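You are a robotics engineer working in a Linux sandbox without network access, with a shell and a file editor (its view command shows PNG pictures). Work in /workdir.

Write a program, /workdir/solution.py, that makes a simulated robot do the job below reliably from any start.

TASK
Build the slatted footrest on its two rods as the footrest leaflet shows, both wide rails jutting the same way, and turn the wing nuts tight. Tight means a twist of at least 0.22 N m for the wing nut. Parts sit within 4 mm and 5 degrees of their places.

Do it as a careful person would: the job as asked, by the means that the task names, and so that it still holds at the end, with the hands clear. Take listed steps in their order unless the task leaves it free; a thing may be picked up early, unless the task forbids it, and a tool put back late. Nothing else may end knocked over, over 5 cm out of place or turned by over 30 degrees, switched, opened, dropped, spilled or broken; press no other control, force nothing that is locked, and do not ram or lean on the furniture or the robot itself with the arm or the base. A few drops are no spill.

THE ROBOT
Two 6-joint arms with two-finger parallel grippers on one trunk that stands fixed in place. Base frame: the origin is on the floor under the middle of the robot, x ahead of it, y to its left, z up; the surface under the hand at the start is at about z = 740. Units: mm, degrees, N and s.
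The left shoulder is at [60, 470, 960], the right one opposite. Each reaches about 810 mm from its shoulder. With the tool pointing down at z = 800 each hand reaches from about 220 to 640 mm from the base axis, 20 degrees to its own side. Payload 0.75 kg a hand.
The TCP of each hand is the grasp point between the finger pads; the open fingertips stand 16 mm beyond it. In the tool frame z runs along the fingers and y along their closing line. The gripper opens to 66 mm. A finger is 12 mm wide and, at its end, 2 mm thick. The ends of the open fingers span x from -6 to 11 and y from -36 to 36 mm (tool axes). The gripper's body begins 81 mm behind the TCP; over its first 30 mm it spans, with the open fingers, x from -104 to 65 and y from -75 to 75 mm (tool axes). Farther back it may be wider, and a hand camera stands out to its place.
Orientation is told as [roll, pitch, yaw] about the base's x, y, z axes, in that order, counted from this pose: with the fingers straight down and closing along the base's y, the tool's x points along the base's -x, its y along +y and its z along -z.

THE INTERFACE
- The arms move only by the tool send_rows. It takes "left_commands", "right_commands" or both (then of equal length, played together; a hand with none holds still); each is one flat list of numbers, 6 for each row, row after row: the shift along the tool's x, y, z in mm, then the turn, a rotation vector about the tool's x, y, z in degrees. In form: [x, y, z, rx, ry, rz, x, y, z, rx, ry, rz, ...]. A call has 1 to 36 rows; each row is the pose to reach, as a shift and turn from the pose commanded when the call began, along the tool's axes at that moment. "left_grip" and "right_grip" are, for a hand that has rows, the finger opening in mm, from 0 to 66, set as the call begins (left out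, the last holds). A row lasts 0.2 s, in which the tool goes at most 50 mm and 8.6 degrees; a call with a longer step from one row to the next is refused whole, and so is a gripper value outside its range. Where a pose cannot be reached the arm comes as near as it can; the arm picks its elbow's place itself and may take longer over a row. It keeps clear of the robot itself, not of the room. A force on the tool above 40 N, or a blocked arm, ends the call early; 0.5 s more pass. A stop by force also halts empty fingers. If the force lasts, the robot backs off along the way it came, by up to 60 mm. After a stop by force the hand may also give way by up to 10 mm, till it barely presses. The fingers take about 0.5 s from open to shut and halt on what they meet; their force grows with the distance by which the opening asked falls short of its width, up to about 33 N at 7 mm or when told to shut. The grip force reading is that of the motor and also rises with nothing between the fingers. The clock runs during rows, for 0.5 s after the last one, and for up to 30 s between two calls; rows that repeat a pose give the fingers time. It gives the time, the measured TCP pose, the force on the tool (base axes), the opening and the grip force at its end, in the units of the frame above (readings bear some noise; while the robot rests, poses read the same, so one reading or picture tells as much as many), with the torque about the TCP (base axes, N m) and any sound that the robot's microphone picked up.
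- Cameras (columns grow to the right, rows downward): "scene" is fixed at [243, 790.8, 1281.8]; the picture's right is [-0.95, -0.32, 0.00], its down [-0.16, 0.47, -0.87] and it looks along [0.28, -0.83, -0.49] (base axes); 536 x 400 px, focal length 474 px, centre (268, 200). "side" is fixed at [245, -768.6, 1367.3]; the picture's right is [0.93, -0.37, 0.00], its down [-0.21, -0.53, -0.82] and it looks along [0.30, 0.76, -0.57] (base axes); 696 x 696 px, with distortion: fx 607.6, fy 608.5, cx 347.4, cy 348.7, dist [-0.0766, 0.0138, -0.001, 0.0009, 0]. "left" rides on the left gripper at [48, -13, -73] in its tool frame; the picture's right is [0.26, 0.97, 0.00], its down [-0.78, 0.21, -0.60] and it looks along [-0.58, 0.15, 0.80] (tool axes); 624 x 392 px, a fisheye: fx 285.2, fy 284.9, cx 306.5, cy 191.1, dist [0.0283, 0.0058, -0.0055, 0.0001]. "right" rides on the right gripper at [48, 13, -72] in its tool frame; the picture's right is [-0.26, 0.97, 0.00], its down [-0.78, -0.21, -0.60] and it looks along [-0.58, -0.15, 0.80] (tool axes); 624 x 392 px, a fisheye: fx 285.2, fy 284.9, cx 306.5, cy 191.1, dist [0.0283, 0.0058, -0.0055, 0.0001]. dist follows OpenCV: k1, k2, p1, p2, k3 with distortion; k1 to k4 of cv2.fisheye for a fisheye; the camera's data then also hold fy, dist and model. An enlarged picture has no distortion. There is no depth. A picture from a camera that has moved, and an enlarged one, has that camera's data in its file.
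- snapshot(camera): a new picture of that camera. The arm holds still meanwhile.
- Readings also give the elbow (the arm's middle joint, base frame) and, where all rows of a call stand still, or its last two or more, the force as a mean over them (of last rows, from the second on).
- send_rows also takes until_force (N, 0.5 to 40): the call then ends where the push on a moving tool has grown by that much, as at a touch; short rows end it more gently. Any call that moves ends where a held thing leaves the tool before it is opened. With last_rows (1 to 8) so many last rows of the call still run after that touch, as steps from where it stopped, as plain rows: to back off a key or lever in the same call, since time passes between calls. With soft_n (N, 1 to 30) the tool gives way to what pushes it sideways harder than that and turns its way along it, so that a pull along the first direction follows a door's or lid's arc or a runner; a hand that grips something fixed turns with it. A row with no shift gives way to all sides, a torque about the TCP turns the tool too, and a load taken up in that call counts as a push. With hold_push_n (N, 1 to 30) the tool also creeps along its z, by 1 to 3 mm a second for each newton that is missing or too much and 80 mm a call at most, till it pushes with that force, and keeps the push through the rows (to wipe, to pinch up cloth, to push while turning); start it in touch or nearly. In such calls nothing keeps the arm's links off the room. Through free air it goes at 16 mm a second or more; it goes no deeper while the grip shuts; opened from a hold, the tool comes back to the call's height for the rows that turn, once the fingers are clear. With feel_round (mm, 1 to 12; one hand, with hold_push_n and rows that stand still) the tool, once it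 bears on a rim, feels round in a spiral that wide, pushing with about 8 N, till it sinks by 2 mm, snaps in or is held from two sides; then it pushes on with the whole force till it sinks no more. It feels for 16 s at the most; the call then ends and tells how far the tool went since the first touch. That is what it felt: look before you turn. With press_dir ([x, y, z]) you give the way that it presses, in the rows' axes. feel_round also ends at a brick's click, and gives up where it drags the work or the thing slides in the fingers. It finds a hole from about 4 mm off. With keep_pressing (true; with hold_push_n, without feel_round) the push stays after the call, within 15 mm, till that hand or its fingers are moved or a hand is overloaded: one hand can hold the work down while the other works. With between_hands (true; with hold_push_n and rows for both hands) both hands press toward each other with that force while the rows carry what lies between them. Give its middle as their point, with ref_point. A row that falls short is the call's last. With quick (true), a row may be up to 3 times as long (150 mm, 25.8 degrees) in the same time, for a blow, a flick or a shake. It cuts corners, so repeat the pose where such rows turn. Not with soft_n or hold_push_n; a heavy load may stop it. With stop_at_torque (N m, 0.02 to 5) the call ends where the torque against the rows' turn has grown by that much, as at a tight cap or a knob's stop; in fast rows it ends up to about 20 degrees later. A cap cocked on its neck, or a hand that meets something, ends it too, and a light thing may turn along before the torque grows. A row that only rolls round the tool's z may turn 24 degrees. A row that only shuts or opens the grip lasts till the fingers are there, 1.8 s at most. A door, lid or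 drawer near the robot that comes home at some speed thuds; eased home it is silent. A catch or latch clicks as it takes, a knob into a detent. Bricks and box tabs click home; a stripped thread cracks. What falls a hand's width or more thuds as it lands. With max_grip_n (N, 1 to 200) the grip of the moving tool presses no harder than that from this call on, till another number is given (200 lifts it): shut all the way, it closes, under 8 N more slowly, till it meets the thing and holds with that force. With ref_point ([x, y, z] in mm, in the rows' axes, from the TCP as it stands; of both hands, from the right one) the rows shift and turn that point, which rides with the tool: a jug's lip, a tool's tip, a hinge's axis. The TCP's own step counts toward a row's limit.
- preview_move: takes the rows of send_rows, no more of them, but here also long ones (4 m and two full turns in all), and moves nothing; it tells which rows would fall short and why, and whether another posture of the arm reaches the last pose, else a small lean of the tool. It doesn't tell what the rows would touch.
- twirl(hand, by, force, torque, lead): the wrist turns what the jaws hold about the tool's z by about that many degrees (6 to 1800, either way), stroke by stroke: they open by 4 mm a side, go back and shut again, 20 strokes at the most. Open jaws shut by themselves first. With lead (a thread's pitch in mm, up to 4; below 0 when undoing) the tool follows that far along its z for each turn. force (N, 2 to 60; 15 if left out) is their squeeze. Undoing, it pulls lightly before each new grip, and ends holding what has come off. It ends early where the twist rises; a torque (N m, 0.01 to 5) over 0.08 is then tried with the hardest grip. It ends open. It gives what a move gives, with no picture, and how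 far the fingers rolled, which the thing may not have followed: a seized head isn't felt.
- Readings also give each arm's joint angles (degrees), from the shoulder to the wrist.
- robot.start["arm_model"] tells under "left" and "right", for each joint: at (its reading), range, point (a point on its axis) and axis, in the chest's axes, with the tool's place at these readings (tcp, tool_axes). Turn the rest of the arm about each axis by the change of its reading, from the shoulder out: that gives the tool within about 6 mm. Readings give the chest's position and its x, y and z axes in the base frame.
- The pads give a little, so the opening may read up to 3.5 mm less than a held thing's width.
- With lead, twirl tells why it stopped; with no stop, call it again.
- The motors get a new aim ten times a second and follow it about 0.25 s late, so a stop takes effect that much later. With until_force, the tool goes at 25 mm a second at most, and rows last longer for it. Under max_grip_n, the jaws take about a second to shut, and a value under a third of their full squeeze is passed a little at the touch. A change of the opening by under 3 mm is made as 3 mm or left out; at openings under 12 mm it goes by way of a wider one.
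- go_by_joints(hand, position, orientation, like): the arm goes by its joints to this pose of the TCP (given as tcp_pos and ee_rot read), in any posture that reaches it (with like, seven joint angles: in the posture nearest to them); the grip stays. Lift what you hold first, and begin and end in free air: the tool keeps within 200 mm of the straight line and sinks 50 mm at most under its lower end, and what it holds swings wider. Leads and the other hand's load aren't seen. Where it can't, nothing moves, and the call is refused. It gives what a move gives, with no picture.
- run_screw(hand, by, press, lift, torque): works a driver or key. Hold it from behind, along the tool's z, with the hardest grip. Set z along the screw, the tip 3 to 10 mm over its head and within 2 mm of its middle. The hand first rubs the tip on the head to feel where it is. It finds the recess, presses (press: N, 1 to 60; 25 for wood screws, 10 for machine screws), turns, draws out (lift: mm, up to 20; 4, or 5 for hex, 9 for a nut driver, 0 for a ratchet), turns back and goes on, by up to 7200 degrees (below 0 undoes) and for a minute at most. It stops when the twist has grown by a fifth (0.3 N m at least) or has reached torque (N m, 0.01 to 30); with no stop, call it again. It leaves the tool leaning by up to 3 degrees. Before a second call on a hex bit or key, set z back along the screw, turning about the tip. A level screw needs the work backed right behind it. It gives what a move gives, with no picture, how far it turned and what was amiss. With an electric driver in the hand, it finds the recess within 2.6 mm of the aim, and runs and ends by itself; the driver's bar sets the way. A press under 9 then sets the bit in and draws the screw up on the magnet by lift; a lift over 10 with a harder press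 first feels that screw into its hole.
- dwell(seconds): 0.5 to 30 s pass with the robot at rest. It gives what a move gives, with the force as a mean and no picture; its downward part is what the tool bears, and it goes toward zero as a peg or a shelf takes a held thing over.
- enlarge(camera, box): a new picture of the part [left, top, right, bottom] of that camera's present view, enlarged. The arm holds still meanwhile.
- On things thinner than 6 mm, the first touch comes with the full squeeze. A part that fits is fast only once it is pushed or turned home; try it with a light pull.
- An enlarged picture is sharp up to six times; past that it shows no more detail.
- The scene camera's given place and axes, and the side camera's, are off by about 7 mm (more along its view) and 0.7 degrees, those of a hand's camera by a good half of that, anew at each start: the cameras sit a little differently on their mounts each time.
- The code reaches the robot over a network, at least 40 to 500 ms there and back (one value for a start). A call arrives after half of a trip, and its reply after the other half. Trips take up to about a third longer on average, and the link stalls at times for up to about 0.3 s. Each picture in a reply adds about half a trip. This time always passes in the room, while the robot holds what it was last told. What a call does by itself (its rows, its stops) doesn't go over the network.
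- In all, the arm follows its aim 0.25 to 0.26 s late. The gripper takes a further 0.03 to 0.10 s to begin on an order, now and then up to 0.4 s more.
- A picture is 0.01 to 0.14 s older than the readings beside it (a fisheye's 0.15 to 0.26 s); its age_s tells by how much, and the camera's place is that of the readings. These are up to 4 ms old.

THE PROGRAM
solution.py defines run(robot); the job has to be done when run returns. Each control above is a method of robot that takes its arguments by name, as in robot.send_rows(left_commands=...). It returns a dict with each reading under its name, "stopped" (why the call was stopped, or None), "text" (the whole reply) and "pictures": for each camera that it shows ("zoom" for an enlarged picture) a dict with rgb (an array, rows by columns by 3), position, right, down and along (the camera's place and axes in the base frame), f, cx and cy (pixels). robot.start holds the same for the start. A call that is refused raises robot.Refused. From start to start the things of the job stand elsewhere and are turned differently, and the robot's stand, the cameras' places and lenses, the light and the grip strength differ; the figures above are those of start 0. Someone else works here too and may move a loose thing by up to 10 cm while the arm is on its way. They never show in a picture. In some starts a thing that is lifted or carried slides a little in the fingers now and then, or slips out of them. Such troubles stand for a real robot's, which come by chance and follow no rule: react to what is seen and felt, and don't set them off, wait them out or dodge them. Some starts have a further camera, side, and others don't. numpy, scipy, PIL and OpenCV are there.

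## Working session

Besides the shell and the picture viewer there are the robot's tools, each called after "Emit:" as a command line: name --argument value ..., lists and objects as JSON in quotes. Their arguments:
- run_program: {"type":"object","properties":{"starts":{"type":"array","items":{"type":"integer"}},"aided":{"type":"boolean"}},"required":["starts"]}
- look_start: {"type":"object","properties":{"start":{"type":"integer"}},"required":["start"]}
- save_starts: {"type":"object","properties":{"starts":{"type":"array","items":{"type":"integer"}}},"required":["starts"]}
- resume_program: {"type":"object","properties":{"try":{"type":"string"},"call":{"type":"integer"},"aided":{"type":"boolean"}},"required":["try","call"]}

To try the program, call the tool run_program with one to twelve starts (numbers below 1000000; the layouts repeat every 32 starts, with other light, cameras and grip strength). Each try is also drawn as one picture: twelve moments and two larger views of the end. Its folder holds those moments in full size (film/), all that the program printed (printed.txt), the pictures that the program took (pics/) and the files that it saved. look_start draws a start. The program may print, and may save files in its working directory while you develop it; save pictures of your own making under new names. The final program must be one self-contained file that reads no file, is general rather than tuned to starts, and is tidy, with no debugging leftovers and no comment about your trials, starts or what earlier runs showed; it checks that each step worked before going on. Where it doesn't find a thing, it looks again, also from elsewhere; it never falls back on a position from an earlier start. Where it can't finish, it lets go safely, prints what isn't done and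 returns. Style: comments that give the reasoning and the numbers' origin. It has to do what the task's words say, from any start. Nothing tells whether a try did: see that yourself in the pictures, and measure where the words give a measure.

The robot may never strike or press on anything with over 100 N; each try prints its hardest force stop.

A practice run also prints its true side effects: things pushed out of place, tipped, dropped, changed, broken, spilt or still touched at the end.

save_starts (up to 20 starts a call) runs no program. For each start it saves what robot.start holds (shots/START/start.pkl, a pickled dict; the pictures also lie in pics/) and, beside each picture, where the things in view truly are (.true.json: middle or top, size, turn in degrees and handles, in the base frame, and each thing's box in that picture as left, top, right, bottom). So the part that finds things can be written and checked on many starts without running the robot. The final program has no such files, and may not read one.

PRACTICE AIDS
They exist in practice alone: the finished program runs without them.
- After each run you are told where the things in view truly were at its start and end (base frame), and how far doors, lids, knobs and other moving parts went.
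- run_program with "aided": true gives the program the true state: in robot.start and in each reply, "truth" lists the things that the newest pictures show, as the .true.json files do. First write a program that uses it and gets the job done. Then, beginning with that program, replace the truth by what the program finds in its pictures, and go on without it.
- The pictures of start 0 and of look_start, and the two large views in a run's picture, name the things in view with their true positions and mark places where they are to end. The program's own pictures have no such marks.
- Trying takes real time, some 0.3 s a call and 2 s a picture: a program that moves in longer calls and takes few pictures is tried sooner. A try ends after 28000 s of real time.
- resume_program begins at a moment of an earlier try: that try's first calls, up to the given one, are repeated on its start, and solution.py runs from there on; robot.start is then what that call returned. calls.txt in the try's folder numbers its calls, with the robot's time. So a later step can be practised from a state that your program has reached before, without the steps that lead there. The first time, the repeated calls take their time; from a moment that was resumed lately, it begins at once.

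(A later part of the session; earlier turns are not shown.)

Emit:
run_program --starts '[0,1,2,3,7,8,10,11,14,15,16,17]'

```text
start 0: the program ran to its end; ended at 1788 s after 874 calls; force stops 0; side effects: none; picture: runs/032_start0/film.png
truly, at the start (base frame, mm): round spacer middle [457.0, 208.0, 750.0], turned 80.0 degrees; round spacer middle [542.0, 327.0, 750.0], turned 96.0 degrees; footrest slat middle [517.0, -174.0, 750.0], turned 177.0 degrees; round spacer middle [650.0, 166.0, 750.0], turned 105.0 degrees; round spacer middle [537.0, 258.0, 750.0], turned 115.0 degrees; footrest slat middle [679.0, -246.0, 750.0], turned -177.0 degrees; round spacer middle [678.0, 258.0, 750.0], turned 101.0 degrees; round spacer middle [664.0, 348.0, 750.0], turned 115.0 degrees; wide beech rail middle [593.0, -362.0, 750.0], turned -178.0 degrees; wing nut middle [349.0, 209.0, 752.0], turned 120.0 degrees; wing nut middle [468.0, 355.0, 752.0], turned 92.0 degrees; rail with two rods middle [557.0, 30.0, 817.0], turned -90.0 degrees; locking peg middle [469.0, 526.0, 760.0], turned 90.0 degrees; peg rest middle [472.0, 550.0, 750.0], turned -90.0 degrees; locking peg middle [469.0, 574.0, 760.0], turned 90.0 degrees
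truly, at the end (base frame, mm): round spacer middle [546.0, -80.0, 770.0], turned 42.0 degrees; round spacer middle [547.0, 140.0, 850.0], turned 76.0 degrees; footrest slat middle [547.0, 29.0, 790.0], turned -90.0 degrees; round spacer middle [548.0, 139.0, 770.0], turned 124.0 degrees; round spacer middle [547.0, 140.0, 810.0], turned 79.0 degrees; footrest slat middle [546.0, 29.0, 830.0], turned -90.0 degrees; round spacer middle [546.0, -80.0, 810.0], turned 42.0 degrees; round spacer middle [545.0, -80.0, 850.0], turned 27.0 degrees; wide beech rail middle [556.0, 29.0, 870.0], turned -90.0 degrees; wing nut middle [548.0, 140.0, 892.0], turned 119.0 degrees; wing nut middle [546.0, -80.0, 892.0], turned 180.0 degrees; locking peg middle [469.0, 526.0, 760.0], turned 90.0 degrees; peg rest middle [472.0, 550.0, 750.0], turned -90.0 degrees; locking peg middle [469.0, 574.0, 760.0], turned 90.0 degrees; tote side middle [541.0, 580.0, 788.0], turned -90.0 degrees; short board stand middle [567.0, 580.0, 758.0], turned 0.0 degrees
DONE

start 1: the program ran to its end; ended at 1553 s after 961 calls; force stops 0; side effects: none; picture: runs/032_start1/film.png
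truly, at the start (base frame, mm): round spacer middle [518.0, 249.0, 750.0], turned 129.0 degrees; round spacer middle [435.0, 330.0, 750.0], turned 127.0 degrees; footrest slat middle [569.0, -186.0, 750.0], turned -177.0 degrees; round spacer middle [676.0, 124.0, 750.0], turned 76.0 degrees; round spacer middle [607.0, 342.0, 750.0], turned 89.0 degrees; footrest slat middle [582.0, -253.0, 750.0], turned 180.0 degrees; round spacer middle [702.0, 201.0, 750.0], turned 81.0 degrees; round spacer middle [594.0, 277.0, 750.0], turned 121.0 degrees; wide beech rail middle [546.0, -350.0, 750.0], turned -173.0 degrees; wing nut middle [403.0, 211.0, 752.0], turned 98.0 degrees; wing nut middle [530.0, 374.0, 752.0], turned 129.0 degrees; locking peg middle [469.0, 526.0, 760.0], turned 90.0 degrees; rail with two rods middle [557.0, 30.0, 817.0], turned -90.0 degrees; peg rest middle [472.0, 550.0, 750.0], turned -90.0 degrees; tote side middle [541.0, 580.0, 788.0], turned -90.0 degrees; locking peg middle [469.0, 574.0, 760.0], turned 90.0 degrees
truly, at the end (base frame, mm): round spacer middle [547.0, 141.0, 770.0], turned 122.0 degrees; round spacer middle [547.0, 141.0, 850.0], turned 95.0 degrees; footrest slat middle [547.0, 31.0, 830.0], turned -90.0 degrees; round spacer middle [547.0, -78.0, 770.0], turned 47.0 degrees; round spacer middle [546.0, -79.0, 850.0], turned 45.0 degrees; footrest slat middle [548.0, 31.0, 790.0], turned -90.0 degrees; round spacer middle [547.0, -79.0, 810.0], turned 46.0 degrees; round spacer middle [547.0, 140.0, 810.0], turned 100.0 degrees; wide beech rail middle [557.0, 31.0, 870.0], turned -90.0 degrees; wing nut middle [547.0, -79.0, 892.0], turned 40.0 degrees; wing nut middle [548.0, 141.0, 892.0], turned 110.0 degrees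; locking peg middle [469.0, 526.0, 760.0], turned 90.0 degrees; locking peg middle [469.0, 574.0, 760.0], turned 90.0 degrees; peg rest middle [472.0, 550.0, 750.0], turned -90.0 degrees; tote side middle [541.0, 580.0, 788.0], turned -90.0 degrees; short board stand middle [567.0, 580.0, 758.0], turned 0.0 degrees
DONE

start 2: the program ran to its end; ended at 1696 s after 904 calls; force stops 0; side effects: none; picture: runs/032_start2/film.png
truly, at the start (base frame, mm): round spacer middle [641.0, 113.0, 750.0], turned 56.0 degrees; round spacer middle [515.0, 290.0, 750.0], turned 61.0 degrees; footrest slat middle [545.0, -189.0, 750.0], turned 176.0 degrees; round spacer middle [658.0, 188.0, 750.0], turned 73.0 degrees; round spacer middle [590.0, 250.0, 750.0], turned 89.0 degrees; footrest slat middle [516.0, -274.0, 750.0], turned 179.0 degrees; round spacer middle [692.0, 262.0, 750.0], turned 88.0 degrees; round spacer middle [586.0, 346.0, 750.0], turned 112.0 degrees; wide beech rail middle [562.0, -356.0, 750.0], turned 174.0 degrees; wing nut middle [472.0, 173.0, 752.0], turned 123.0 degrees; wing nut middle [395.0, 264.0, 752.0], turned 139.0 degrees; rail with two rods middle [557.0, 30.0, 817.0], turned -90.0 degrees; locking peg middle [469.0, 575.0, 760.0], turned 90.0 degrees; tote side middle [541.0, 580.0, 788.0], turned -90.0 degrees; locking peg middle [469.0, 526.0, 760.0], turned 90.0 degrees; peg rest middle [472.0, 550.0, 750.0], turned -90.0 degrees
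truly, at the end (base frame, mm): round spacer middle [548.0, 140.0, 770.0], turned 63.0 degrees; round spacer middle [547.0, 140.0, 850.0], turned 51.0 degrees; footrest slat middle [547.0, 30.0, 790.0], turned -90.0 degrees; round spacer middle [547.0, 141.0, 810.0], turned 67.0 degrees; round spacer middle [547.0, -79.0, 770.0], turned 40.0 degrees; footrest slat middle [547.0, 30.0, 830.0], turned -90.0 degrees; round spacer middle [547.0, -80.0, 810.0], turned 35.0 degrees; round spacer middle [546.0, -80.0, 850.0], turned 60.0 degrees; wide beech rail middle [557.0, 30.0, 870.0], turned -90.0 degrees; wing nut middle [547.0, -79.0, 892.0], turned -174.0 degrees; wing nut middle [548.0, 141.0, 892.0], turned -58.0 degrees; locking peg middle [469.0, 526.0, 760.0], turned 90.0 degrees; peg rest middle [472.0, 550.0, 750.0], turned -90.0 degrees; locking peg middle [469.0, 575.0, 760.0], turned 90.0 degrees; tote side middle [541.0, 580.0, 788.0], turned -90.0 degrees; tote side middle [593.0, 580.0, 788.0], turned -90.0 degrees
DONE

start 3: the program ran to its end; ended at 1539 s after 940 calls; force stops 0; side effects: none; picture: runs/032_start3/film.png
truly, at the start (base frame, mm): round spacer middle [477.0, 124.0, 750.0], turned 62.0 degrees; round spacer middle [508.0, 302.0, 750.0], turned 108.0 degrees; footrest slat middle [563.0, -185.0, 750.0], turned 176.0 degrees; round spacer middle [673.0, 134.0, 750.0], turned 84.0 degrees; round spacer middle [598.0, 235.0, 750.0], turned 60.0 degrees; footrest slat middle [566.0, -259.0, 750.0], turned 180.0 degrees; round spacer middle [599.0, 320.0, 750.0], turned 96.0 degrees; round spacer middle [695.0, 301.0, 750.0], turned 97.0 degrees; wide beech rail middle [607.0, -339.0, 750.0], turned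 179.0 degrees; wing nut middle [441.0, 244.0, 752.0], turned 137.0 degrees; wing nut middle [364.0, 259.0, 752.0], turned 75.0 degrees; rail with two rods middle [557.0, 30.0, 817.0], turned -90.0 degrees
truly, at the end (base frame, mm): round spacer middle [547.0, 141.0, 810.0], turned 69.0 degrees; round spacer middle [548.0, 140.0, 850.0], turned 92.0 degrees; footrest slat middle [548.0, 30.0, 830.0], turned -90.0 degrees; round spacer middle [548.0, -79.0, 770.0], turned 46.0 degrees; round spacer middle [548.0, 141.0, 770.0], turned 45.0 degrees; footrest slat middle [547.0, 31.0, 790.0], turned -90.0 degrees; round spacer middle [548.0, -79.0, 850.0], turned 44.0 degrees; round spacer middle [547.0, -78.0, 810.0], turned 44.0 degrees; wide beech rail middle [558.0, 30.0, 870.0], turned -90.0 degrees; wing nut middle [548.0, 141.0, 892.0], turned 94.0 degrees; wing nut middle [548.0, -79.0, 892.0], turned 173.0 degrees; locking peg middle [469.0, 526.0, 760.0], turned 90.0 degrees; locking peg middle [469.0, 574.0, 760.0], turned 90.0 degrees; peg rest middle [472.0, 550.0, 750.0], turned -90.0 degrees; tote side middle [541.0, 580.0, 788.0], turned -90.0 degrees; short board stand middle [567.0, 580.0, 758.0], turned 0.0 degrees
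DONE

start 7: the program ran to its end; ended at 1765 s after 887 calls; force stops 0; side effects: none; picture: runs/032_start7/film.png
truly, at the start (base frame, mm): round spacer middle [651.0, 151.0, 750.0], turned 76.0 degrees; round spacer middle [520.0, 261.0, 750.0], turned 62.0 degrees; footrest slat middle [560.0, -192.0, 750.0], turned 177.0 degrees; round spacer middle [594.0, 235.0, 750.0], turned 73.0 degrees; round spacer middle [516.0, 334.0, 750.0], turned 70.0 degrees; footrest slat middle [570.0, -261.0, 750.0], turned 177.0 degrees; round spacer middle [675.0, 234.0, 750.0], turned 118.0 degrees; round spacer middle [609.0, 352.0, 750.0], turned 71.0 degrees; wide beech rail middle [573.0, -356.0, 750.0], turned 175.0 degrees; wing nut middle [436.0, 206.0, 752.0], turned 80.0 degrees; wing nut middle [425.0, 338.0, 752.0], turned 91.0 degrees; rail with two rods middle [557.0, 30.0, 817.0], turned -90.0 degrees; locking peg middle [469.0, 575.0, 760.0], turned 90.0 degrees; locking peg middle [469.0, 526.0, 760.0], turned 90.0 degrees; tote side middle [541.0, 580.0, 788.0], turned -90.0 degrees; peg rest middle [472.0, 550.0, 750.0], turned -90.0 degrees
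truly, at the end (base frame, mm): round spacer middle [546.0, -78.0, 770.0], turned 15.0 degrees; round spacer middle [547.0, 141.0, 810.0], turned 34.0 degrees; footrest slat middle [547.0, 30.0, 790.0], turned -90.0 degrees; round spacer middle [548.0, 140.0, 770.0], turned 67.0 degrees; round spacer middle [547.0, 141.0, 850.0], turned 33.0 degrees; footrest slat middle [547.0, 31.0, 830.0], turned -90.0 degrees; round spacer middle [546.0, -78.0, 810.0], turned 62.0 degrees; round spacer middle [546.0, -78.0, 850.0], turned 16.0 degrees; wide beech rail middle [556.0, 31.0, 870.0], turned -90.0 degrees; wing nut middle [548.0, 141.0, 892.0], turned 109.0 degrees; wing nut middle [546.0, -79.0, 892.0], turned 167.0 degrees; locking peg middle [469.0, 526.0, 760.0], turned 90.0 degrees; locking peg middle [469.0, 575.0, 760.0], turned 90.0 degrees; peg rest middle [472.0, 550.0, 750.0], turned -90.0 degrees; tote side middle [541.0, 580.0, 788.0], turned -90.0 degrees; short board stand middle [567.0, 580.0, 758.0], turned 0.0 degrees
DONE

start 8: the program ran to its end; ended at 1452 s after 938 calls; force stops 0; side effects: none; picture: runs/032_start8/film.png
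truly, at the start (base frame, mm): round spacer middle [469.0, 193.0, 750.0], turned 115.0 degrees; round spacer middle [544.0, 340.0, 750.0], turned 58.0 degrees; footrest slat middle [538.0, -182.0, 750.0], turned 174.0 degrees; round spacer middle [702.0, 135.0, 750.0], turned 98.0 degrees; round spacer middle [550.0, 247.0, 750.0], turned 96.0 degrees; footrest slat middle [582.0, -270.0, 750.0], turned -179.0 degrees; round spacer middle [644.0, 197.0, 750.0], turned 84.0 degrees; round spacer middle [675.0, 256.0, 750.0], turned 100.0 degrees; wide beech rail middle [606.0, -360.0, 750.0], turned -176.0 degrees; wing nut middle [402.0, 213.0, 752.0], turned 120.0 degrees; wing nut middle [432.0, 299.0, 752.0], turned 91.0 degrees; rail with two rods middle [557.0, 30.0, 817.0], turned -90.0 degrees
truly, at the end (base frame, mm): round spacer middle [546.0, -79.0, 770.0], turned 86.0 degrees; round spacer middle [546.0, -79.0, 850.0], turned 0.0 degrees; footrest slat middle [547.0, 31.0, 790.0], turned -90.0 degrees; round spacer middle [547.0, 141.0, 850.0], turned 98.0 degrees; round spacer middle [547.0, 140.0, 810.0], turned 79.0 degrees; footrest slat middle [547.0, 31.0, 830.0], turned -90.0 degrees; round spacer middle [548.0, 140.0, 770.0], turned 79.0 degrees; round spacer middle [546.0, -78.0, 810.0], turned 45.0 degrees; wide beech rail middle [557.0, 31.0, 870.0], turned -90.0 degrees; wing nut middle [547.0, 141.0, 892.0], turned 112.0 degrees; wing nut middle [546.0, -79.0, 892.0], turned 167.0 degrees; locking peg middle [469.0, 526.0, 760.0], turned 90.0 degrees; peg rest middle [472.0, 550.0, 750.0], turned -90.0 degrees; locking peg middle [469.0, 574.0, 760.0], turned 90.0 degrees; tote side middle [541.0, 580.0, 788.0], turned -90.0 degrees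; tote side middle [593.0, 580.0, 788.0], turned -90.0 degrees
DONE

start 10: the program ran to its end; ended at 1400 s after 895 calls; force stops 0; side effects: none; picture: runs/032_start10/film.png
truly, at the start (base frame, mm): round spacer middle [454.0, 201.0, 750.0], turned 93.0 degrees; round spacer middle [516.0, 299.0, 750.0], turned 76.0 degrees; footrest slat middle [559.0, -174.0, 750.0], turned 175.0 degrees; round spacer middle [664.0, 120.0, 750.0], turned 80.0 degrees; round spacer middle [601.0, 315.0, 750.0], turned 95.0 degrees; footrest slat middle [574.0, -250.0, 750.0], turned -178.0 degrees; round spacer middle [595.0, 235.0, 750.0], turned 94.0 degrees; round spacer middle [684.0, 229.0, 750.0], turned 83.0 degrees; wide beech rail middle [670.0, -322.0, 750.0], turned 179.0 degrees; wing nut middle [382.0, 220.0, 752.0], turned 98.0 degrees; wing nut middle [456.0, 314.0, 752.0], turned 76.0 degrees; rail with two rods middle [557.0, 30.0, 817.0], turned -90.0 degrees; end stop middle [602.0, -695.0, 753.0], turned -90.0 degrees; pale trial block middle [632.0, -575.0, 750.0], turned -90.0 degrees; locking peg middle [469.0, 526.0, 760.0], turned 90.0 degrees
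truly, at the end (base frame, mm): round spacer middle [546.0, -79.0, 770.0], turned 63.0 degrees; round spacer middle [547.0, 140.0, 850.0], turned 79.0 degrees; footrest slat middle [547.0, 30.0, 790.0], turned -90.0 degrees; round spacer middle [547.0, 141.0, 810.0], turned 96.0 degrees; round spacer middle [545.0, -80.0, 850.0], turned 44.0 degrees; footrest slat middle [547.0, 30.0, 830.0], turned -90.0 degrees; round spacer middle [547.0, 139.0, 770.0], turned 78.0 degrees; round spacer middle [546.0, -80.0, 810.0], turned 59.0 degrees; wide beech rail middle [556.0, 30.0, 870.0], turned -90.0 degrees; wing nut middle [548.0, 140.0, 892.0], turned 95.0 degrees; wing nut middle [546.0, -80.0, 892.0], turned -167.0 degrees; locking peg middle [469.0, 526.0, 760.0], turned 90.0 degrees; peg rest middle [472.0, 550.0, 750.0], turned -90.0 degrees; locking peg middle [469.0, 574.0, 760.0], turned 90.0 degrees; tote side middle [541.0, 580.0, 788.0], turned -90.0 degrees; tote side middle [593.0, 580.0, 788.0], turned -90.0 degrees
DONE

start 11: the program ran to its end; ended at 1683 s after 1042 calls; force stops 0; side effects: none; picture: runs/032_start11/film.png
truly, at the start (base frame, mm): round spacer middle [484.0, 245.0, 750.0], turned 102.0 degrees; round spacer middle [545.0, 315.0, 750.0], turned 107.0 degrees; footrest slat middle [574.0, -184.0, 750.0], turned -179.0 degrees; round spacer middle [606.0, 252.0, 750.0], turned 116.0 degrees; round spacer middle [611.0, 318.0, 750.0], turned 93.0 degrees; footrest slat middle [647.0, -269.0, 750.0], turned 180.0 degrees; round spacer middle [655.0, 174.0, 750.0], turned 98.0 degrees; round spacer middle [712.0, 276.0, 750.0], turned 59.0 degrees; wide beech rail middle [650.0, -354.0, 750.0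], turned 174.0 degrees; wing nut middle [423.0, 185.0, 752.0], turned 83.0 degrees; wing nut middle [409.0, 347.0, 752.0], turned 86.0 degrees; rail with two rods middle [557.0, 30.0, 817.0], turned -90.0 degrees; locking peg middle [469.0, 526.0, 760.0], turned 90.0 degrees
truly, at the end (base frame, mm): round spacer middle [548.0, 140.0, 770.0], turned 77.0 degrees; round spacer middle [548.0, 140.0, 850.0], turned 91.0 degrees; footrest slat middle [546.0, 30.0, 790.0], turned -90.0 degrees; round spacer middle [548.0, 140.0, 810.0], turned 77.0 degrees; round spacer middle [546.0, -80.0, 850.0], turned 42.0 degrees; footrest slat middle [547.0, 30.0, 830.0], turned -90.0 degrees; round spacer middle [547.0, -80.0, 770.0], turned 62.0 degrees; round spacer middle [547.0, -80.0, 810.0], turned -4.0 degrees; wide beech rail middle [557.0, 30.0, 870.0], turned -90.0 degrees; wing nut middle [548.0, 140.0, 892.0], turned 95.0 degrees; wing nut middle [547.0, -80.0, 892.0], turned -176.0 degrees; locking peg middle [469.0, 526.0, 760.0], turned 90.0 degrees; peg rest middle [472.0, 550.0, 750.0], turned -90.0 degrees; locking peg middle [469.0, 574.0, 760.0], turned 90.0 degrees; tote side middle [541.0, 580.0, 788.0], turned -90.0 degrees; tote side middle [593.0, 580.0, 788.0], turned -90.0 degrees
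DONE

start 14: the program ran to its end; ended at 1633 s after 1047 calls; force stops 0; side effects: none; picture: runs/032_start14/film.png
truly, at the start (base frame, mm): round spacer middle [444.0, 235.0, 750.0], turned 94.0 degrees; round spacer middle [479.0, 316.0, 750.0], turned 111.0 degrees; footrest slat middle [567.0, -185.0, 750.0], turned -176.0 degrees; round spacer middle [550.0, 295.0, 750.0], turned 92.0 degrees; round spacer middle [614.0, 289.0, 750.0], turned 65.0 degrees; footrest slat middle [563.0, -254.0, 750.0], turned 178.0 degrees; round spacer middle [682.0, 167.0, 750.0], turned 79.0 degrees; round spacer middle [723.0, 329.0, 750.0], turned 88.0 degrees; wide beech rail middle [690.0, -337.0, 750.0], turned 178.0 degrees; wing nut middle [451.0, 107.0, 752.0], turned 70.0 degrees; wing nut middle [579.0, 371.0, 752.0], turned 106.0 degrees; rail with two rods middle [557.0, 30.0, 817.0], turned -90.0 degrees; locking peg middle [469.0, 526.0, 760.0], turned 90.0 degrees
truly, at the end (base frame, mm): round spacer middle [548.0, 140.0, 770.0], turned 94.0 degrees; round spacer middle [548.0, 140.0, 850.0], turned 100.0 degrees; footrest slat middle [547.0, 30.0, 790.0], turned -90.0 degrees; round spacer middle [547.0, -79.0, 810.0], turned 44.0 degrees; round spacer middle [548.0, 140.0, 810.0], turned 52.0 degrees; footrest slat middle [547.0, 30.0, 830.0], turned -90.0 degrees; round spacer middle [548.0, -79.0, 770.0], turned 42.0 degrees; round spacer middle [547.0, -79.0, 850.0], turned 34.0 degrees; wide beech rail middle [557.0, 31.0, 870.0], turned -90.0 degrees; wing nut middle [547.0, -79.0, 892.0], turned 7.0 degrees; wing nut middle [548.0, 141.0, 892.0], turned 111.0 degrees; locking peg middle [469.0, 526.0, 760.0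], turned 90.0 degrees; peg rest middle [472.0, 550.0, 750.0], turned -90.0 degrees; locking peg middle [469.0, 574.0, 760.0], turned 90.0 degrees; tote side middle [541.0, 580.0, 788.0], turned -90.0 degrees; tote side middle [593.0, 580.0, 788.0], turned -90.0 degrees
DONE

start 15: the program ran to its end; ended at 1514 s after 965 calls; force stops 0; side effects: none; picture: runs/032_start15/film.png
truly, at the start (base frame, mm): round spacer middle [444.0, 133.0, 750.0], turned 114.0 degrees; round spacer middle [487.0, 260.0, 750.0], turned 59.0 degrees; footrest slat middle [559.0, -183.0, 750.0], turned -174.0 degrees; round spacer middle [559.0, 259.0, 750.0], turned 110.0 degrees; round spacer middle [570.0, 366.0, 750.0], turned 60.0 degrees; footrest slat middle [587.0, -261.0, 750.0], turned 179.0 degrees; round spacer middle [665.0, 175.0, 750.0], turned 86.0 degrees; round spacer middle [618.0, 264.0, 750.0], turned 93.0 degrees; wide beech rail middle [533.0, -337.0, 750.0], turned 176.0 degrees; wing nut middle [378.0, 179.0, 752.0], turned 106.0 degrees; wing nut middle [349.0, 277.0, 752.0], turned 77.0 degrees; rail with two rods middle [557.0, 30.0, 817.0], turned -90.0 degrees; locking peg middle [469.0, 526.0, 760.0], turned 90.0 degrees; peg rest middle [472.0, 550.0, 750.0], turned -90.0 degrees
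truly, at the end (base frame, mm): round spacer middle [546.0, -79.0, 810.0], turned 107.0 degrees; round spacer middle [547.0, 140.0, 810.0], turned 53.0 degrees; footrest slat middle [547.0, 30.0, 790.0], turned -90.0 degrees; round spacer middle [546.0, -79.0, 770.0], turned 87.0 degrees; round spacer middle [546.0, -79.0, 850.0], turned 32.0 degrees; footrest slat middle [547.0, 30.0, 830.0], turned -90.0 degrees; round spacer middle [548.0, 140.0, 770.0], turned 77.0 degrees; round spacer middle [547.0, 140.0, 850.0], turned 79.0 degrees; wide beech rail middle [556.0, 30.0, 870.0], turned -90.0 degrees; wing nut middle [548.0, 140.0, 892.0], turned 116.0 degrees; wing nut middle [546.0, -80.0, 892.0], turned 15.0 degrees; locking peg middle [469.0, 526.0, 760.0], turned 90.0 degrees; peg rest middle [472.0, 550.0, 750.0], turned -90.0 degrees; locking peg middle [469.0, 574.0, 760.0], turned 90.0 degrees; tote side middle [541.0, 580.0, 788.0], turned -90.0 degrees; tote side middle [593.0, 580.0, 788.0], turned -90.0 degrees
DONE

start 16: the program ran to its end; ended at 1563 s after 861 calls; force stops 0; side effects: none; picture: runs/032_start16/film.png
truly, at the start (base frame, mm): round spacer middle [408.0, 210.0, 750.0], turned 117.0 degrees; round spacer middle [662.0, 181.0, 750.0], turned 105.0 degrees; footrest slat middle [559.0, -187.0, 750.0], turned 179.0 degrees; round spacer middle [603.0, 256.0, 750.0], turned 97.0 degrees; round spacer middle [546.0, 323.0, 750.0], turned 103.0 degrees; footrest slat middle [517.0, -259.0, 750.0], turned -176.0 degrees; round spacer middle [682.0, 242.0, 750.0], turned 105.0 degrees; round spacer middle [647.0, 342.0, 750.0], turned 118.0 degrees; wide beech rail middle [540.0, -348.0, 750.0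], turned -178.0 degrees; wing nut middle [378.0, 121.0, 752.0], turned 93.0 degrees; wing nut middle [471.0, 294.0, 752.0], turned 90.0 degrees; rail with two rods middle [557.0, 30.0, 817.0], turned -90.0 degrees; locking peg middle [469.0, 526.0, 760.0], turned 90.0 degrees; peg rest middle [472.0, 550.0, 750.0], turned -90.0 degrees; locking peg middle [469.0, 575.0, 760.0], turned 90.0 degrees
truly, at the end (base frame, mm): round spacer middle [546.0, -79.0, 810.0], turned 86.0 degrees; round spacer middle [546.0, -78.0, 770.0], turned 54.0 degrees; footrest slat middle [547.0, 32.0, 830.0], turned -90.0 degrees; round spacer middle [547.0, 142.0, 770.0], turned 79.0 degrees; round spacer middle [547.0, 141.0, 850.0], turned 79.0 degrees; footrest slat middle [547.0, 32.0, 790.0], turned -90.0 degrees; round spacer middle [547.0, 142.0, 810.0], turned 92.0 degrees; round spacer middle [546.0, -79.0, 850.0], turned 62.0 degrees; wide beech rail middle [556.0, 31.0, 870.0], turned -90.0 degrees; wing nut middle [548.0, 141.0, 892.0], turned 109.0 degrees; wing nut middle [546.0, -79.0, 892.0], turned 167.0 degrees; locking peg middle [469.0, 526.0, 760.0], turned 90.0 degrees; peg rest middle [472.0, 550.0, 750.0], turned -90.0 degrees; locking peg middle [469.0, 575.0, 760.0], turned 90.0 degrees; tote side middle [541.0, 580.0, 788.0], turned -90.0 degrees; tote side middle [593.0, 580.0, 788.0], turned -90.0 degrees
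DONE

start 17: the program ran to its end; ended at 1435 s after 881 calls; force stops 0; side effects: none; picture: runs/032_start17/film.png
truly, at the start (base frame, mm): round spacer middle [418.0, 251.0, 750.0], turned 116.0 degrees; round spacer middle [517.0, 271.0, 750.0], turned 115.0 degrees; footrest slat middle [568.0, -186.0, 750.0], turned -176.0 degrees; round spacer middle [671.0, 154.0, 750.0], turned 89.0 degrees; round spacer middle [607.0, 300.0, 750.0], turned 117.0 degrees; footrest slat middle [576.0, -278.0, 750.0], turned -178.0 degrees; round spacer middle [692.0, 256.0, 750.0], turned 99.0 degrees; round spacer middle [691.0, 337.0, 750.0], turned 83.0 degrees; wide beech rail middle [496.0, -371.0, 750.0], turned 179.0 degrees; wing nut middle [445.0, 142.0, 752.0], turned 141.0 degrees; wing nut middle [451.0, 317.0, 752.0], turned 113.0 degrees; rail with two rods middle [557.0, 30.0, 817.0], turned -90.0 degrees
truly, at the end (base frame, mm): round spacer middle [547.0, -80.0, 810.0], turned 84.0 degrees; round spacer middle [547.0, -80.0, 770.0], turned 62.0 degrees; footrest slat middle [548.0, 29.0, 790.0], turned -90.0 degrees; round spacer middle [548.0, 139.0, 770.0], turned 78.0 degrees; round spacer middle [547.0, 140.0, 850.0], turned 102.0 degrees; footrest slat middle [547.0, 29.0, 830.0], turned -90.0 degrees; round spacer middle [547.0, 140.0, 810.0], turned 80.0 degrees; round spacer middle [546.0, -80.0, 850.0], turned 19.0 degrees; wide beech rail middle [556.0, 30.0, 870.0], turned -90.0 degrees; wing nut middle [548.0, 140.0, 892.0], turned 108.0 degrees; wing nut middle [547.0, -80.0, 892.0], turned -170.0 degrees; locking peg middle [469.0, 526.0, 760.0], turned 90.0 degrees; peg rest middle [472.0, 550.0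, 750.0], turned -90.0 degrees; locking peg middle [469.0, 575.0, 760.0], turned 90.0 degrees; tote side middle [541.0, 580.0, 788.0], turned -90.0 degrees; tote side middle [593.0, 580.0, 788.0], turned -90.0 degrees
DONE
```

```bash
cd /workdir; for s in 3 17; do echo == $s; awk '/CHECKPOINT s9/{f=1} /CHECKPOINT s10/{exit} f' runs/032_start$s/log.txt | grep -E 'twist|play|Mishap|shut' | cut -c1-100 | awk '{$1="";$2=""; if($3=="twist") printf "(%d %.2f %.1f) ",$4,$6,$7; else if ($3=="play") printf "\n%s",$0; else printf "%s ",$0}'; done; echo; grep -hE 'Trouble|Mishap' runs/032_start*/log.txt | cut -d' ' -f3- | cut -c1-90| sort | uniq -c
```

```text
== 3
  shut [(14.8, ([ 0.73, -0.81, -4.15]))] 
  play 7.53  shut [(15.4, ([-1.68, -0.54, -4.15]))] (59 0.03 14.8) (118 0.03 14.6) (169 0.06 14.2) 
  play 7.47  shut [(15.6, ([ 0.16, -0.65, -5.22]))] (25 0.09 14.4) (85 0.11 15.0) (145 0.03 14.6) (169 0.04 14.4) 
  play 6.27  shut [(15.6, ([-0.45, -1.48, -4.94]))] (25 0.09 14.4) (85 0.08 14.8) (145 0.07 14.4) (169 0.05 14.2) 
  play 6.43  shut [(15.4, ([-0.67, -1.39, -4.08]))] (25 0.07 14.4) (85 0.03 14.8) (145 0.03 14.4) (169 0.03 14.2) 
  play 5.23  shut [(15.6, ([-1. , -1.11, -5.06]))] (26 0.07 14.4) (86 0.01 14.8) (146 0.07 14.4) (169 0.03 14.2) 
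  play 3.35  shut [(15.4, ([ 1.17, -1.26, -2.46]))] (25 0.06 14.6) (85 0.09 14.8) (145 0.06 14.4) (169 0.03 14.4) 
  play 3.79  shut [(15.6, ([-1.72, -1.89, -5.01]))] (26 0.05 14.4) (87 0.03 14.6) (146 0.02 14.4) (169 0.05 14.2) 
  play 2.86  shut [(15.6, ([-0.67, -0.95, -4.53]))] (-19 0.07 15.4) (-4 0.08 15.2) (10 0.04 14.4) (24 0.10 14.4) (39 0.11 14.6) (54 0.06 14.8) (69 0.06 14.8) (84 0.06 14.8) (99 0.05 15.0) (115 0.02 14.8) (130 0.09 14.6) (145 0.04 14.4) (159 0.06 14.4) (169 0.07 14.2) 
  play 3.11  shut [(15.4, ([-1.13, -1.23, -4.3 ]))] (26 0.06 14.2) (86 0.04 14.6) (146 0.09 14.2) (169 0.06 14.2) 
  play 2.61  shut [(15.4, ([-0.78, -1.23, -4.49]))] (-18 0.03 15.4) (-3 -0.05 14.4) (11 0.03 14.4) (26 0.07 14.4) (41 0.08 14.4) (56 0.05 14.6) (71 0.06 14.6) (86 0.06 14.6) (100 0.02 14.6) (116 0.03 14.6) (131 0.04 14.6) (146 0.06 14.4) (161 0.04 14.2) (169 0.03 14.2) 
  play 1.86  shut [(15.6, ([ 0.15, -1.06, -4.96]))] (-18 0.05 15.4) (-3 0.02 14.8) (11 0.01 14.4) (26 0.03 14.4) (41 0.02 14.4) (56 0.06 14.6) (71 0.05 14.6) (86 0.06 14.6) (101 0.06 14.6) (116 0.03 14.6) (131 0.06 14.4) (146 0.05 14.4) (161 0.03 14.2) (169 0.09 14.2) 
  play 1.35  shut [(15.6, ([-0.42, -1.25, -5.22]))] (-18 0.03 15.4) (-3 0.04 15.2) (12 -0.01 14.4) (26 -0.02 14.4) (41 0.07 14.4) (56 0.03 14.6) (71 0.08 14.6) (86 0.09 14.6) (101 0.05 14.8) (116 0.03 14.6) (131 0.03 14.6) (146 0.04 14.4) (161 0.04 14.2) (169 0.03 14.2) 
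  play 0.64  shut [(15.6, ([-0.32, -1.48, -5.72]))] (-19 0.00 15.4) (-3 -0.00 14.4) (11 0.09 14.4) (25 0.16 14.4) (40 0.14 14.6) (55 0.20 14.8) (69 0.33 15.4) (72 0.40 14.8) (76 0.48 14.8) (80 0.51 14.8) (83 0.63 15.0) 
  play 1.01== 17
  shut [(14.9, ([-0.82, 0.7 , -3.85]))] 
  play 5.72  shut [(15.2, ([-0.61, -0.85, -4.34]))] (59 0.04 15.5) (119 0.07 15.5) (169 0.02 15.2) 
  play 5.25  shut [(15.2, ([-1.28, -0.07, -2.43]))] (41 0.04 14.5) (101 0.05 14.5) (161 0.05 14.2) (169 0.06 14.2) 
  play 4.85  shut [(15.5, ([-0.13, -0.83, -4.37]))] (26 0.05 15.2) (86 0.03 14.9) (146 0.05 14.2) (169 0.08 14.2) 
  play 4.27  shut [(15.5, ([-1.27, -0.74, -5.15]))] (26 0.03 14.5) (86 0.08 14.5) (146 0.06 14.5) (169 0.03 14.2) 
  play 3.30  shut [(14.9, ([-2.71, -0.58, -4.89]))] (25 0.09 13.9) (85 0.06 13.9) (146 0.04 13.9) (169 0.07 13.9) 
  play 3.19  shut [(15.5, ([-1.27, -0.34, -4.87]))] (33 0.06 14.5) (92 0.10 14.5) (153 0.09 14.2) (169 0.08 14.2) 
  play 2.40  shut [(14.9, ([-3.61, -0.05, -4.9 ]))] (-18 0.02 13.5) (-3 0.05 13.5) (11 0.06 13.5) (26 0.05 13.9) (41 0.08 13.9) (56 0.11 13.9) (71 0.07 13.9) (86 0.09 13.9) (101 0.05 13.9) (116 0.08 13.9) (131 0.08 13.9) (146 0.04 13.9) (161 0.09 13.9) (169 0.06 13.9) 
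  play 1.87  shut [(13.5, ([-5.68, 0.4 , -5.02]))] (-11 0.03 12.5) (3 0.06 11.9) (18 0.06 11.6) (33 0.08 11.9) (48 0.05 11.6) (63 0.09 10.6) (78 0.05 10.2) (93 0.09 10.2) (108 0.08 10.2) (123 0.06 9.9) (138 0.12 8.9) (153 0.06 8.6) (168 0.08 8.6) 
  play -0.01  shut [(15.2, ([-0.35, 0.07, -3.14]))] (-3 0.07 15.2) (11 0.05 15.2) (26 0.03 15.2) (41 0.03 14.5) (56 0.04 14.5) (71 0.05 14.9) (86 0.06 14.9) (101 0.06 14.9) (115 0.08 14.9) (131 0.05 14.5) (146 0.07 14.5) (161 0.08 14.5) (169 0.06 14.5) 
  play 0.63  shut [(15.5, ([-2.79, 0.17, -4.62]))] (-18 0.02 15.2) (-3 -0.02 14.9) (11 0.06 14.2) (26 0.05 14.2) (41 0.07 14.5) (56 0.06 14.5) (71 0.09 14.5) (86 0.03 14.5) (101 0.07 14.5) (116 0.05 14.5) (131 0.07 14.5) (146 0.08 14.5) (161 0.06 14.2) (169 0.01 14.2) 
  play -3.04  shut [(15.5, ([-1.14, 0.28, -1.53]))] (-18 0.02 15.2) (-3 0.04 15.2) (11 0.03 14.5) (26 0.08 14.5) (41 0.05 14.5) (56 0.09 14.5) (71 0.09 14.5) (86 0.05 14.9) (101 0.07 14.9) (116 0.08 14.9) (131 0.04 14.5) (146 0.04 14.5) (161 0.06 14.5) (169 0.05 14.5) 
  play -0.74  shut [(15.5, ([-2.54, -0.16, -4.73]))] (-18 0.03 15.2) (-3 0.06 15.2) (11 0.04 15.2) (26 0.07 15.2) (41 0.01 14.5) (56 0.06 14.5) (71 0.02 14.5) (86 0.05 14.5) (101 0.06 14.5) (116 0.07 14.5) (131 0.06 14.5) (146 0.04 14.5) (161 0.02 14.2) (169 0.06 14.2) 
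  play -1.59  Mishap a move was stopped in row 1 (left hand): the held thing left the tool; the commanded 
  play -1.34  shut [(15.2, ([ 1.27, -0.07, -1.56]))] (-18 0.00 14.9) (-3 0.12 14.5) (11 0.06 14.5) (25 0.13 14.5) (40 0.17 15.2) (54 0.32 15.5) (57 0.36 14.9) (61 0.48 14.9) (65 0.54 15.2) (68 0.58 15.2) (72 0.65 15.2) 
  play -1.23
      3 Mishap a move was stopped in row 1 (left hand): the held thing left the tool; the commande
      2 Mishap a move was stopped in row 1 (right hand): the held thing left the tool; the command
      1 Mishap a move was stopped in row 2 (left hand): the held thing left the tool; the commande
      2 Mishap a move was stopped in row 2 (right hand): the held thing left the tool; the command
      1 Mishap a move was stopped in row 4 (right hand): the held thing left the tool; the command
      1 Mishap a move was stopped in row 5 (right hand): the held thing left the tool; the command
      2 Mishap the jaws shut to 18.9 mm on the wing nut
      1 Mishap the jaws shut to 19.0 mm on the wing nut
      3 Mishap the jaws shut to 19.6 mm on the wing nut
      1 Mishap the jaws shut to 21.7 mm on the wing nut
      2 Mishap the jaws shut to 23.1 mm on the wing nut
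      1 Mishap the jaws shut to 23.2 mm on the wing nut
      1 Trouble a move was stopped in row 4 (right hand): the held thing left the tool; the comman
      2 Trouble a move was stopped in row 5 (left hand): the held thing left the tool; the command
      1 Trouble no wing nut shows on the right rod
      1 Trouble no wing nut was found
      1 Trouble not all parts were found
      1 Trouble the jaws shut to 0.0 mm on the slat
      1 Trouble the left wing nut does not get tight
      1 Trouble the rail with the two rods was not found
      1 Trouble the right hand did not get where it was sent
      1 Trouble the right wing nut does not get tight
      1 Trouble the slat is not where it was seen
      1 Trouble the spacer is not where it was seen
      1 Trouble the wing nut does not show on its rod
```

```bash
cd /workdir; ls; wc -l src/*.py; ls runs | tail -20; cat mk.sh; cat /tmp/full.py
```

```text
ba.py
ba0.pkl
ba1.pkl
ba2.pkl
fit2.py
fit3.py
fitm.py
geo.py
grid.py
lay.py
lib.py
lv.py
mk.sh
mont.py
pics
runs
shots
solution.py
src
start0
t1.py
t10.py
t11.py
t12.py
t13.py
t14.py
t15.py
t2.py
t3.py
t4.py
t5.py
t6.py
t7.py
t8.py
t9.py
t_cal.py
t_plan.py
t_sv.py
tab.py
v
   61 src/a_base.py
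  115 src/b_arm.py
  209 src/c_view.py
  132 src/d_parts.py
   71 src/dev.py
   85 src/e_fit.py
  173 src/e_fit2.py
  106 src/f_plan.py
  124 src/g_rig.py
  270 src/h_job.py
  226 src/i_thread.py
  116 src/j_nuts.py
   25 src/kin.py
   10 src/z_run.py
 1723 total
031_start0
031_start1
031_start2
031_start3
031_start4
031_start5
031_start6
031_start7
032_start0
032_start1
032_start10
032_start11
032_start14
032_start15
032_start16
032_start17
032_start2
032_start3
032_start7
032_start8
#!/bin/bash
cd /workdir; cat src/[a-y]_*.py src/dev.py - > solution.py
def run(robot):
    global print
    say=print; print=lambda *a,**k: None if not k else say(*a,**k)
    job=Job(Robot(robot)); steps=job.steps()
    try:
        for number,(name,step) in enumerate(steps):
            ok=job.persist(step); checkpoint(job,'s%d'%number)
            if not ok: say('Not done from',number,name); return
    except Enough: say('dev limit at',number); return
    say('DONE')
```

```bash
cd /workdir; cat src/a_base.py src/b_arm.py
```

```text
import copy
import functools
import itertools

import cv2
import numpy as np
from scipy import ndimage, sparse
from scipy.optimize import least_squares
from scipy.spatial.transform import Rotation

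UP = np.array([0.0, 0.0, 1.0])
TOOL_DOWN = np.diag([-1.0, 1.0, -1.0])   # the tool's axes at orientation [0, 0, 0]
TABLE = 740.0                            # the surface's height, as the task gives it
WORK_AREA = np.array([[230, -470], [880, 465]])   # the part of the table between the shoulders that is searched


class Trouble(Exception):
    """A step did not work; the text says what was seen."""


def turn(rotvec):
    """Rotation matrices from rotation vectors in degrees."""
    return Rotation.from_rotvec(rotvec, degrees=True).as_matrix()


def turn_of(matrix):
    """Rotation vectors in degrees from rotation matrices."""
    return Rotation.from_matrix(matrix).as_rotvec(degrees=True)


def heading(azimuth):
    return np.array([np.cos(np.radians(azimuth)), np.sin(np.radians(azimuth)), 0.0])


def azimuth_of(v):
    return np.degrees(np.arctan2(v[1], v[0]))


def wrap(angle, period=360.0):
    return (angle + period / 2) % period - period / 2


def unit(v):
    return v / np.linalg.norm(v, axis=-1, keepdims=True)


def stance(azimuth, lean, roll=0.0):
    """Tool axes with the fingers leaning from straight down toward the azimuth, then rolled about themselves.

    Without roll the jaws close level, across the azimuth, and the hand's camera is on the lower side."""
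    return turn([0, 0, azimuth]) @ turn([0, -lean, 0]) @ TOOL_DOWN @ turn([0, 0, roll])


def skew(v):
    out = np.zeros(v.shape + (3,))
    out[..., 2, 1], out[..., 0, 2], out[..., 1, 0] = v[..., 0], v[..., 1], v[..., 2]
    return out - np.swapaxes(out, -1, -2)


def within(points, area):
    return ((points[..., :2] > area[0]) & (points[..., :2] < area[1])).all(-1)


# ---------------------------------------------------------------------------------------------------------------
# The arms
# ---------------------------------------------------------------------------------------------------------------
JOINTS = [0, 1, 3, 4, 5, 6]   # the third of the seven listed joints is a dummy with no range
DRAG = np.array([0.15, 0.8, 0.4, 0.15, 0.2, 0.3])
BREAKAWAY = np.array([0.33, 1.5, 0.55, 0.33, 0.35, 0.6])
SAG = np.array([0.0, 0.165, 0.17, 0.0, 0.0, 0.0])


class Arm:
    def __init__(self, start, side):
        model = start["arm_model"][side]
        chest, axes = np.array(start["chest position"]), np.array(start["chest axes"])
        self.side = side
        self.at = np.array(model["at"])[JOINTS]
        self.limits = np.array(model["range"])[JOINTS]
        self.points = np.array(model["point"])[JOINTS] @ axes + chest
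        self.axes = unit(np.array(model["axis"])[JOINTS] @ axes)
        self.tcp0 = np.array(model["tcp"]) @ axes + chest
        self.tool0 = Rotation.from_matrix((np.array(model["tool_axes"]) @ axes).T).as_matrix()
        self.shoulder = self.points[1]
        self.sense = np.sign(self.axes[5] @ self.tool0[:, 2])   # the two arms' last joints count opposite ways
        self.hand_length = np.linalg.norm(self.tcp0 - self.points[4])
        picture = start["pictures"][side]
        self.eye = self.tool0.T @ (picture["position"] - self.tcp0)
        self.eye_axes = self.tool0.T @ camera_axes(picture)
        self.errors = np.zeros(15)
        self.read(start)
        self.aim = self.q.copy()
        self.goal = self.q.copy()

    def chain(self, q):
        q = np.atleast_2d(q)
        R, t = np.tile(np.eye(3), (len(q), 1, 1)), np.zeros((len(q), 3))
        axes, points = [], []
        for axis, point, angle in zip(self.axes, self.points, np.radians(q - self.at).T):
            axes.append(R @ axis)
            points.append(R @ point + t)
            K = skew(axis)
            R = R @ (np.eye(3) + np.sin(angle)[:, None, None] * K + (1 - np.cos(angle))[:, None, None] * (K @ K))
            t = points[-1] - R @ point
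        return R @ self.tcp0 + t, R @ self.tool0, np.stack(axes, 1), np.stack(points, 1)

    def jacobian(self, q):
        p, R, axes, points = (a[0] for a in self.chain(q))
        return p, R, np.r_[np.radians(np.cross(axes, p - points).T), axes.T]

    def fit_joints(self, p, R, seed):
        q = np.array(seed, float)
        for _ in range(40):
            p_now, R_now, J = self.jacobian(q)
            step = np.linalg.solve(J.T @ J + 1e-4 * np.eye(6), J.T @ np.r_[p - p_now, turn_of(R @ R_now.T)])
            q += step * min(1.0, 10 / (np.abs(step).max() + 1e-9))
            if np.abs(step).max() < 1e-3:
                break
        return q

    def true_poses(self, q, errors):
        p, R = self.chain(q + errors[:6])[:2]
        tilt = turn([*errors[13:], 0])
        return p @ tilt.T + errors[12] * UP, tilt @ R

    def pose(self, q=None):
        return tuple(a[0] for a in self.true_poses(self.q if q is None else q, self.errors))

    def solve(self, p, R, seed):
        """Joint angles for a pose, or for the nearest one that doesn't stretch the arm straight."""
        back = turn([*self.errors[13:], 0]).T
        p, R = back @ (p - self.errors[12] * UP), back @ R
        wrist = p - self.hand_length * R[:, 2] - self.shoulder
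        p = p - unit(wrist) * max(0.0, np.linalg.norm(wrist) - 602)
        return self.fit_joints(p, R, seed + self.errors[:6]) - self.errors[:6]

    def allows(self, q):
        """Within the joints' ranges, and on the near side of the straight wrist, which rows can't steer through."""
        return ((q > self.limits[:, 0]) & (q < self.limits[:, 1])).all() and (q[..., 4] > 5).all() and (abs(q[..., 3]) < 130).all()

    def cameras(self, q, errors=None):
        errors = self.errors if errors is None else errors
        p, R = self.true_poses(q, errors)
        return p + R @ (self.eye + errors[6:9]), R @ turn(errors[9:12]) @ self.eye_axes

    def joints_of(self, picture):
        R = camera_axes(picture) @ self.eye_axes.T
        return self.fit_joints(picture["position"] - R @ self.eye, R, self.q)

    def read(self, reply):
        q = np.array(reply[self.side + "_joint angles"])[JOINTS]
        p, R, J = self.jacobian(q)
        told = Rotation.from_euler("xyz", reply[self.side + "_ee_rot"], degrees=True).as_matrix() @ TOOL_DOWN
        miss = np.r_[reply[self.side + "_tcp_pos"] - p, turn_of(told @ R.T)]
        self.q = q + np.linalg.solve(J.T @ J + np.eye(6), J.T @ miss)
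        self.gap = reply[self.side + "_finger_gap"]
        self.squeeze = reply[self.side + "_grip_force"]
        self.force = np.array(reply.get(self.side + "_mean force", reply[self.side + "_wrist_force"]))
        self.torque = np.array(reply[self.side + "_torque"])

    def weight(self, q):
        p, R, axes, points = self.chain(q)
        middles = [0.3 * points[:, 1] + 0.7 * points[:, 2], (points[:, 2] + points[:, 3]) / 2,
                   (points[:, 3] + points[:, 4]) / 2, (points[:, 4] + points[:, 5]) / 2, p - 100 * R[:, :, 2]]
        torques = np.zeros((len(p), 6))
        for link, (mass, middle) in enumerate(zip((0.8, 0.32, 0.41, 0.12, 0.6), middles), 2):
            lever = (middle[:, None] - points[:, :link]) / 1000
            torques[:, :link] += (np.cross(lever, -9.81 * mass * UP) * axes[:, :link]).sum(2)
        return torques

    def bias(self, q):
        return -SAG * self.weight(q)


def camera_axes(picture):
    return Rotation.from_matrix(np.c_[picture["right"], picture["down"], picture["along"]]).as_matrix()
```

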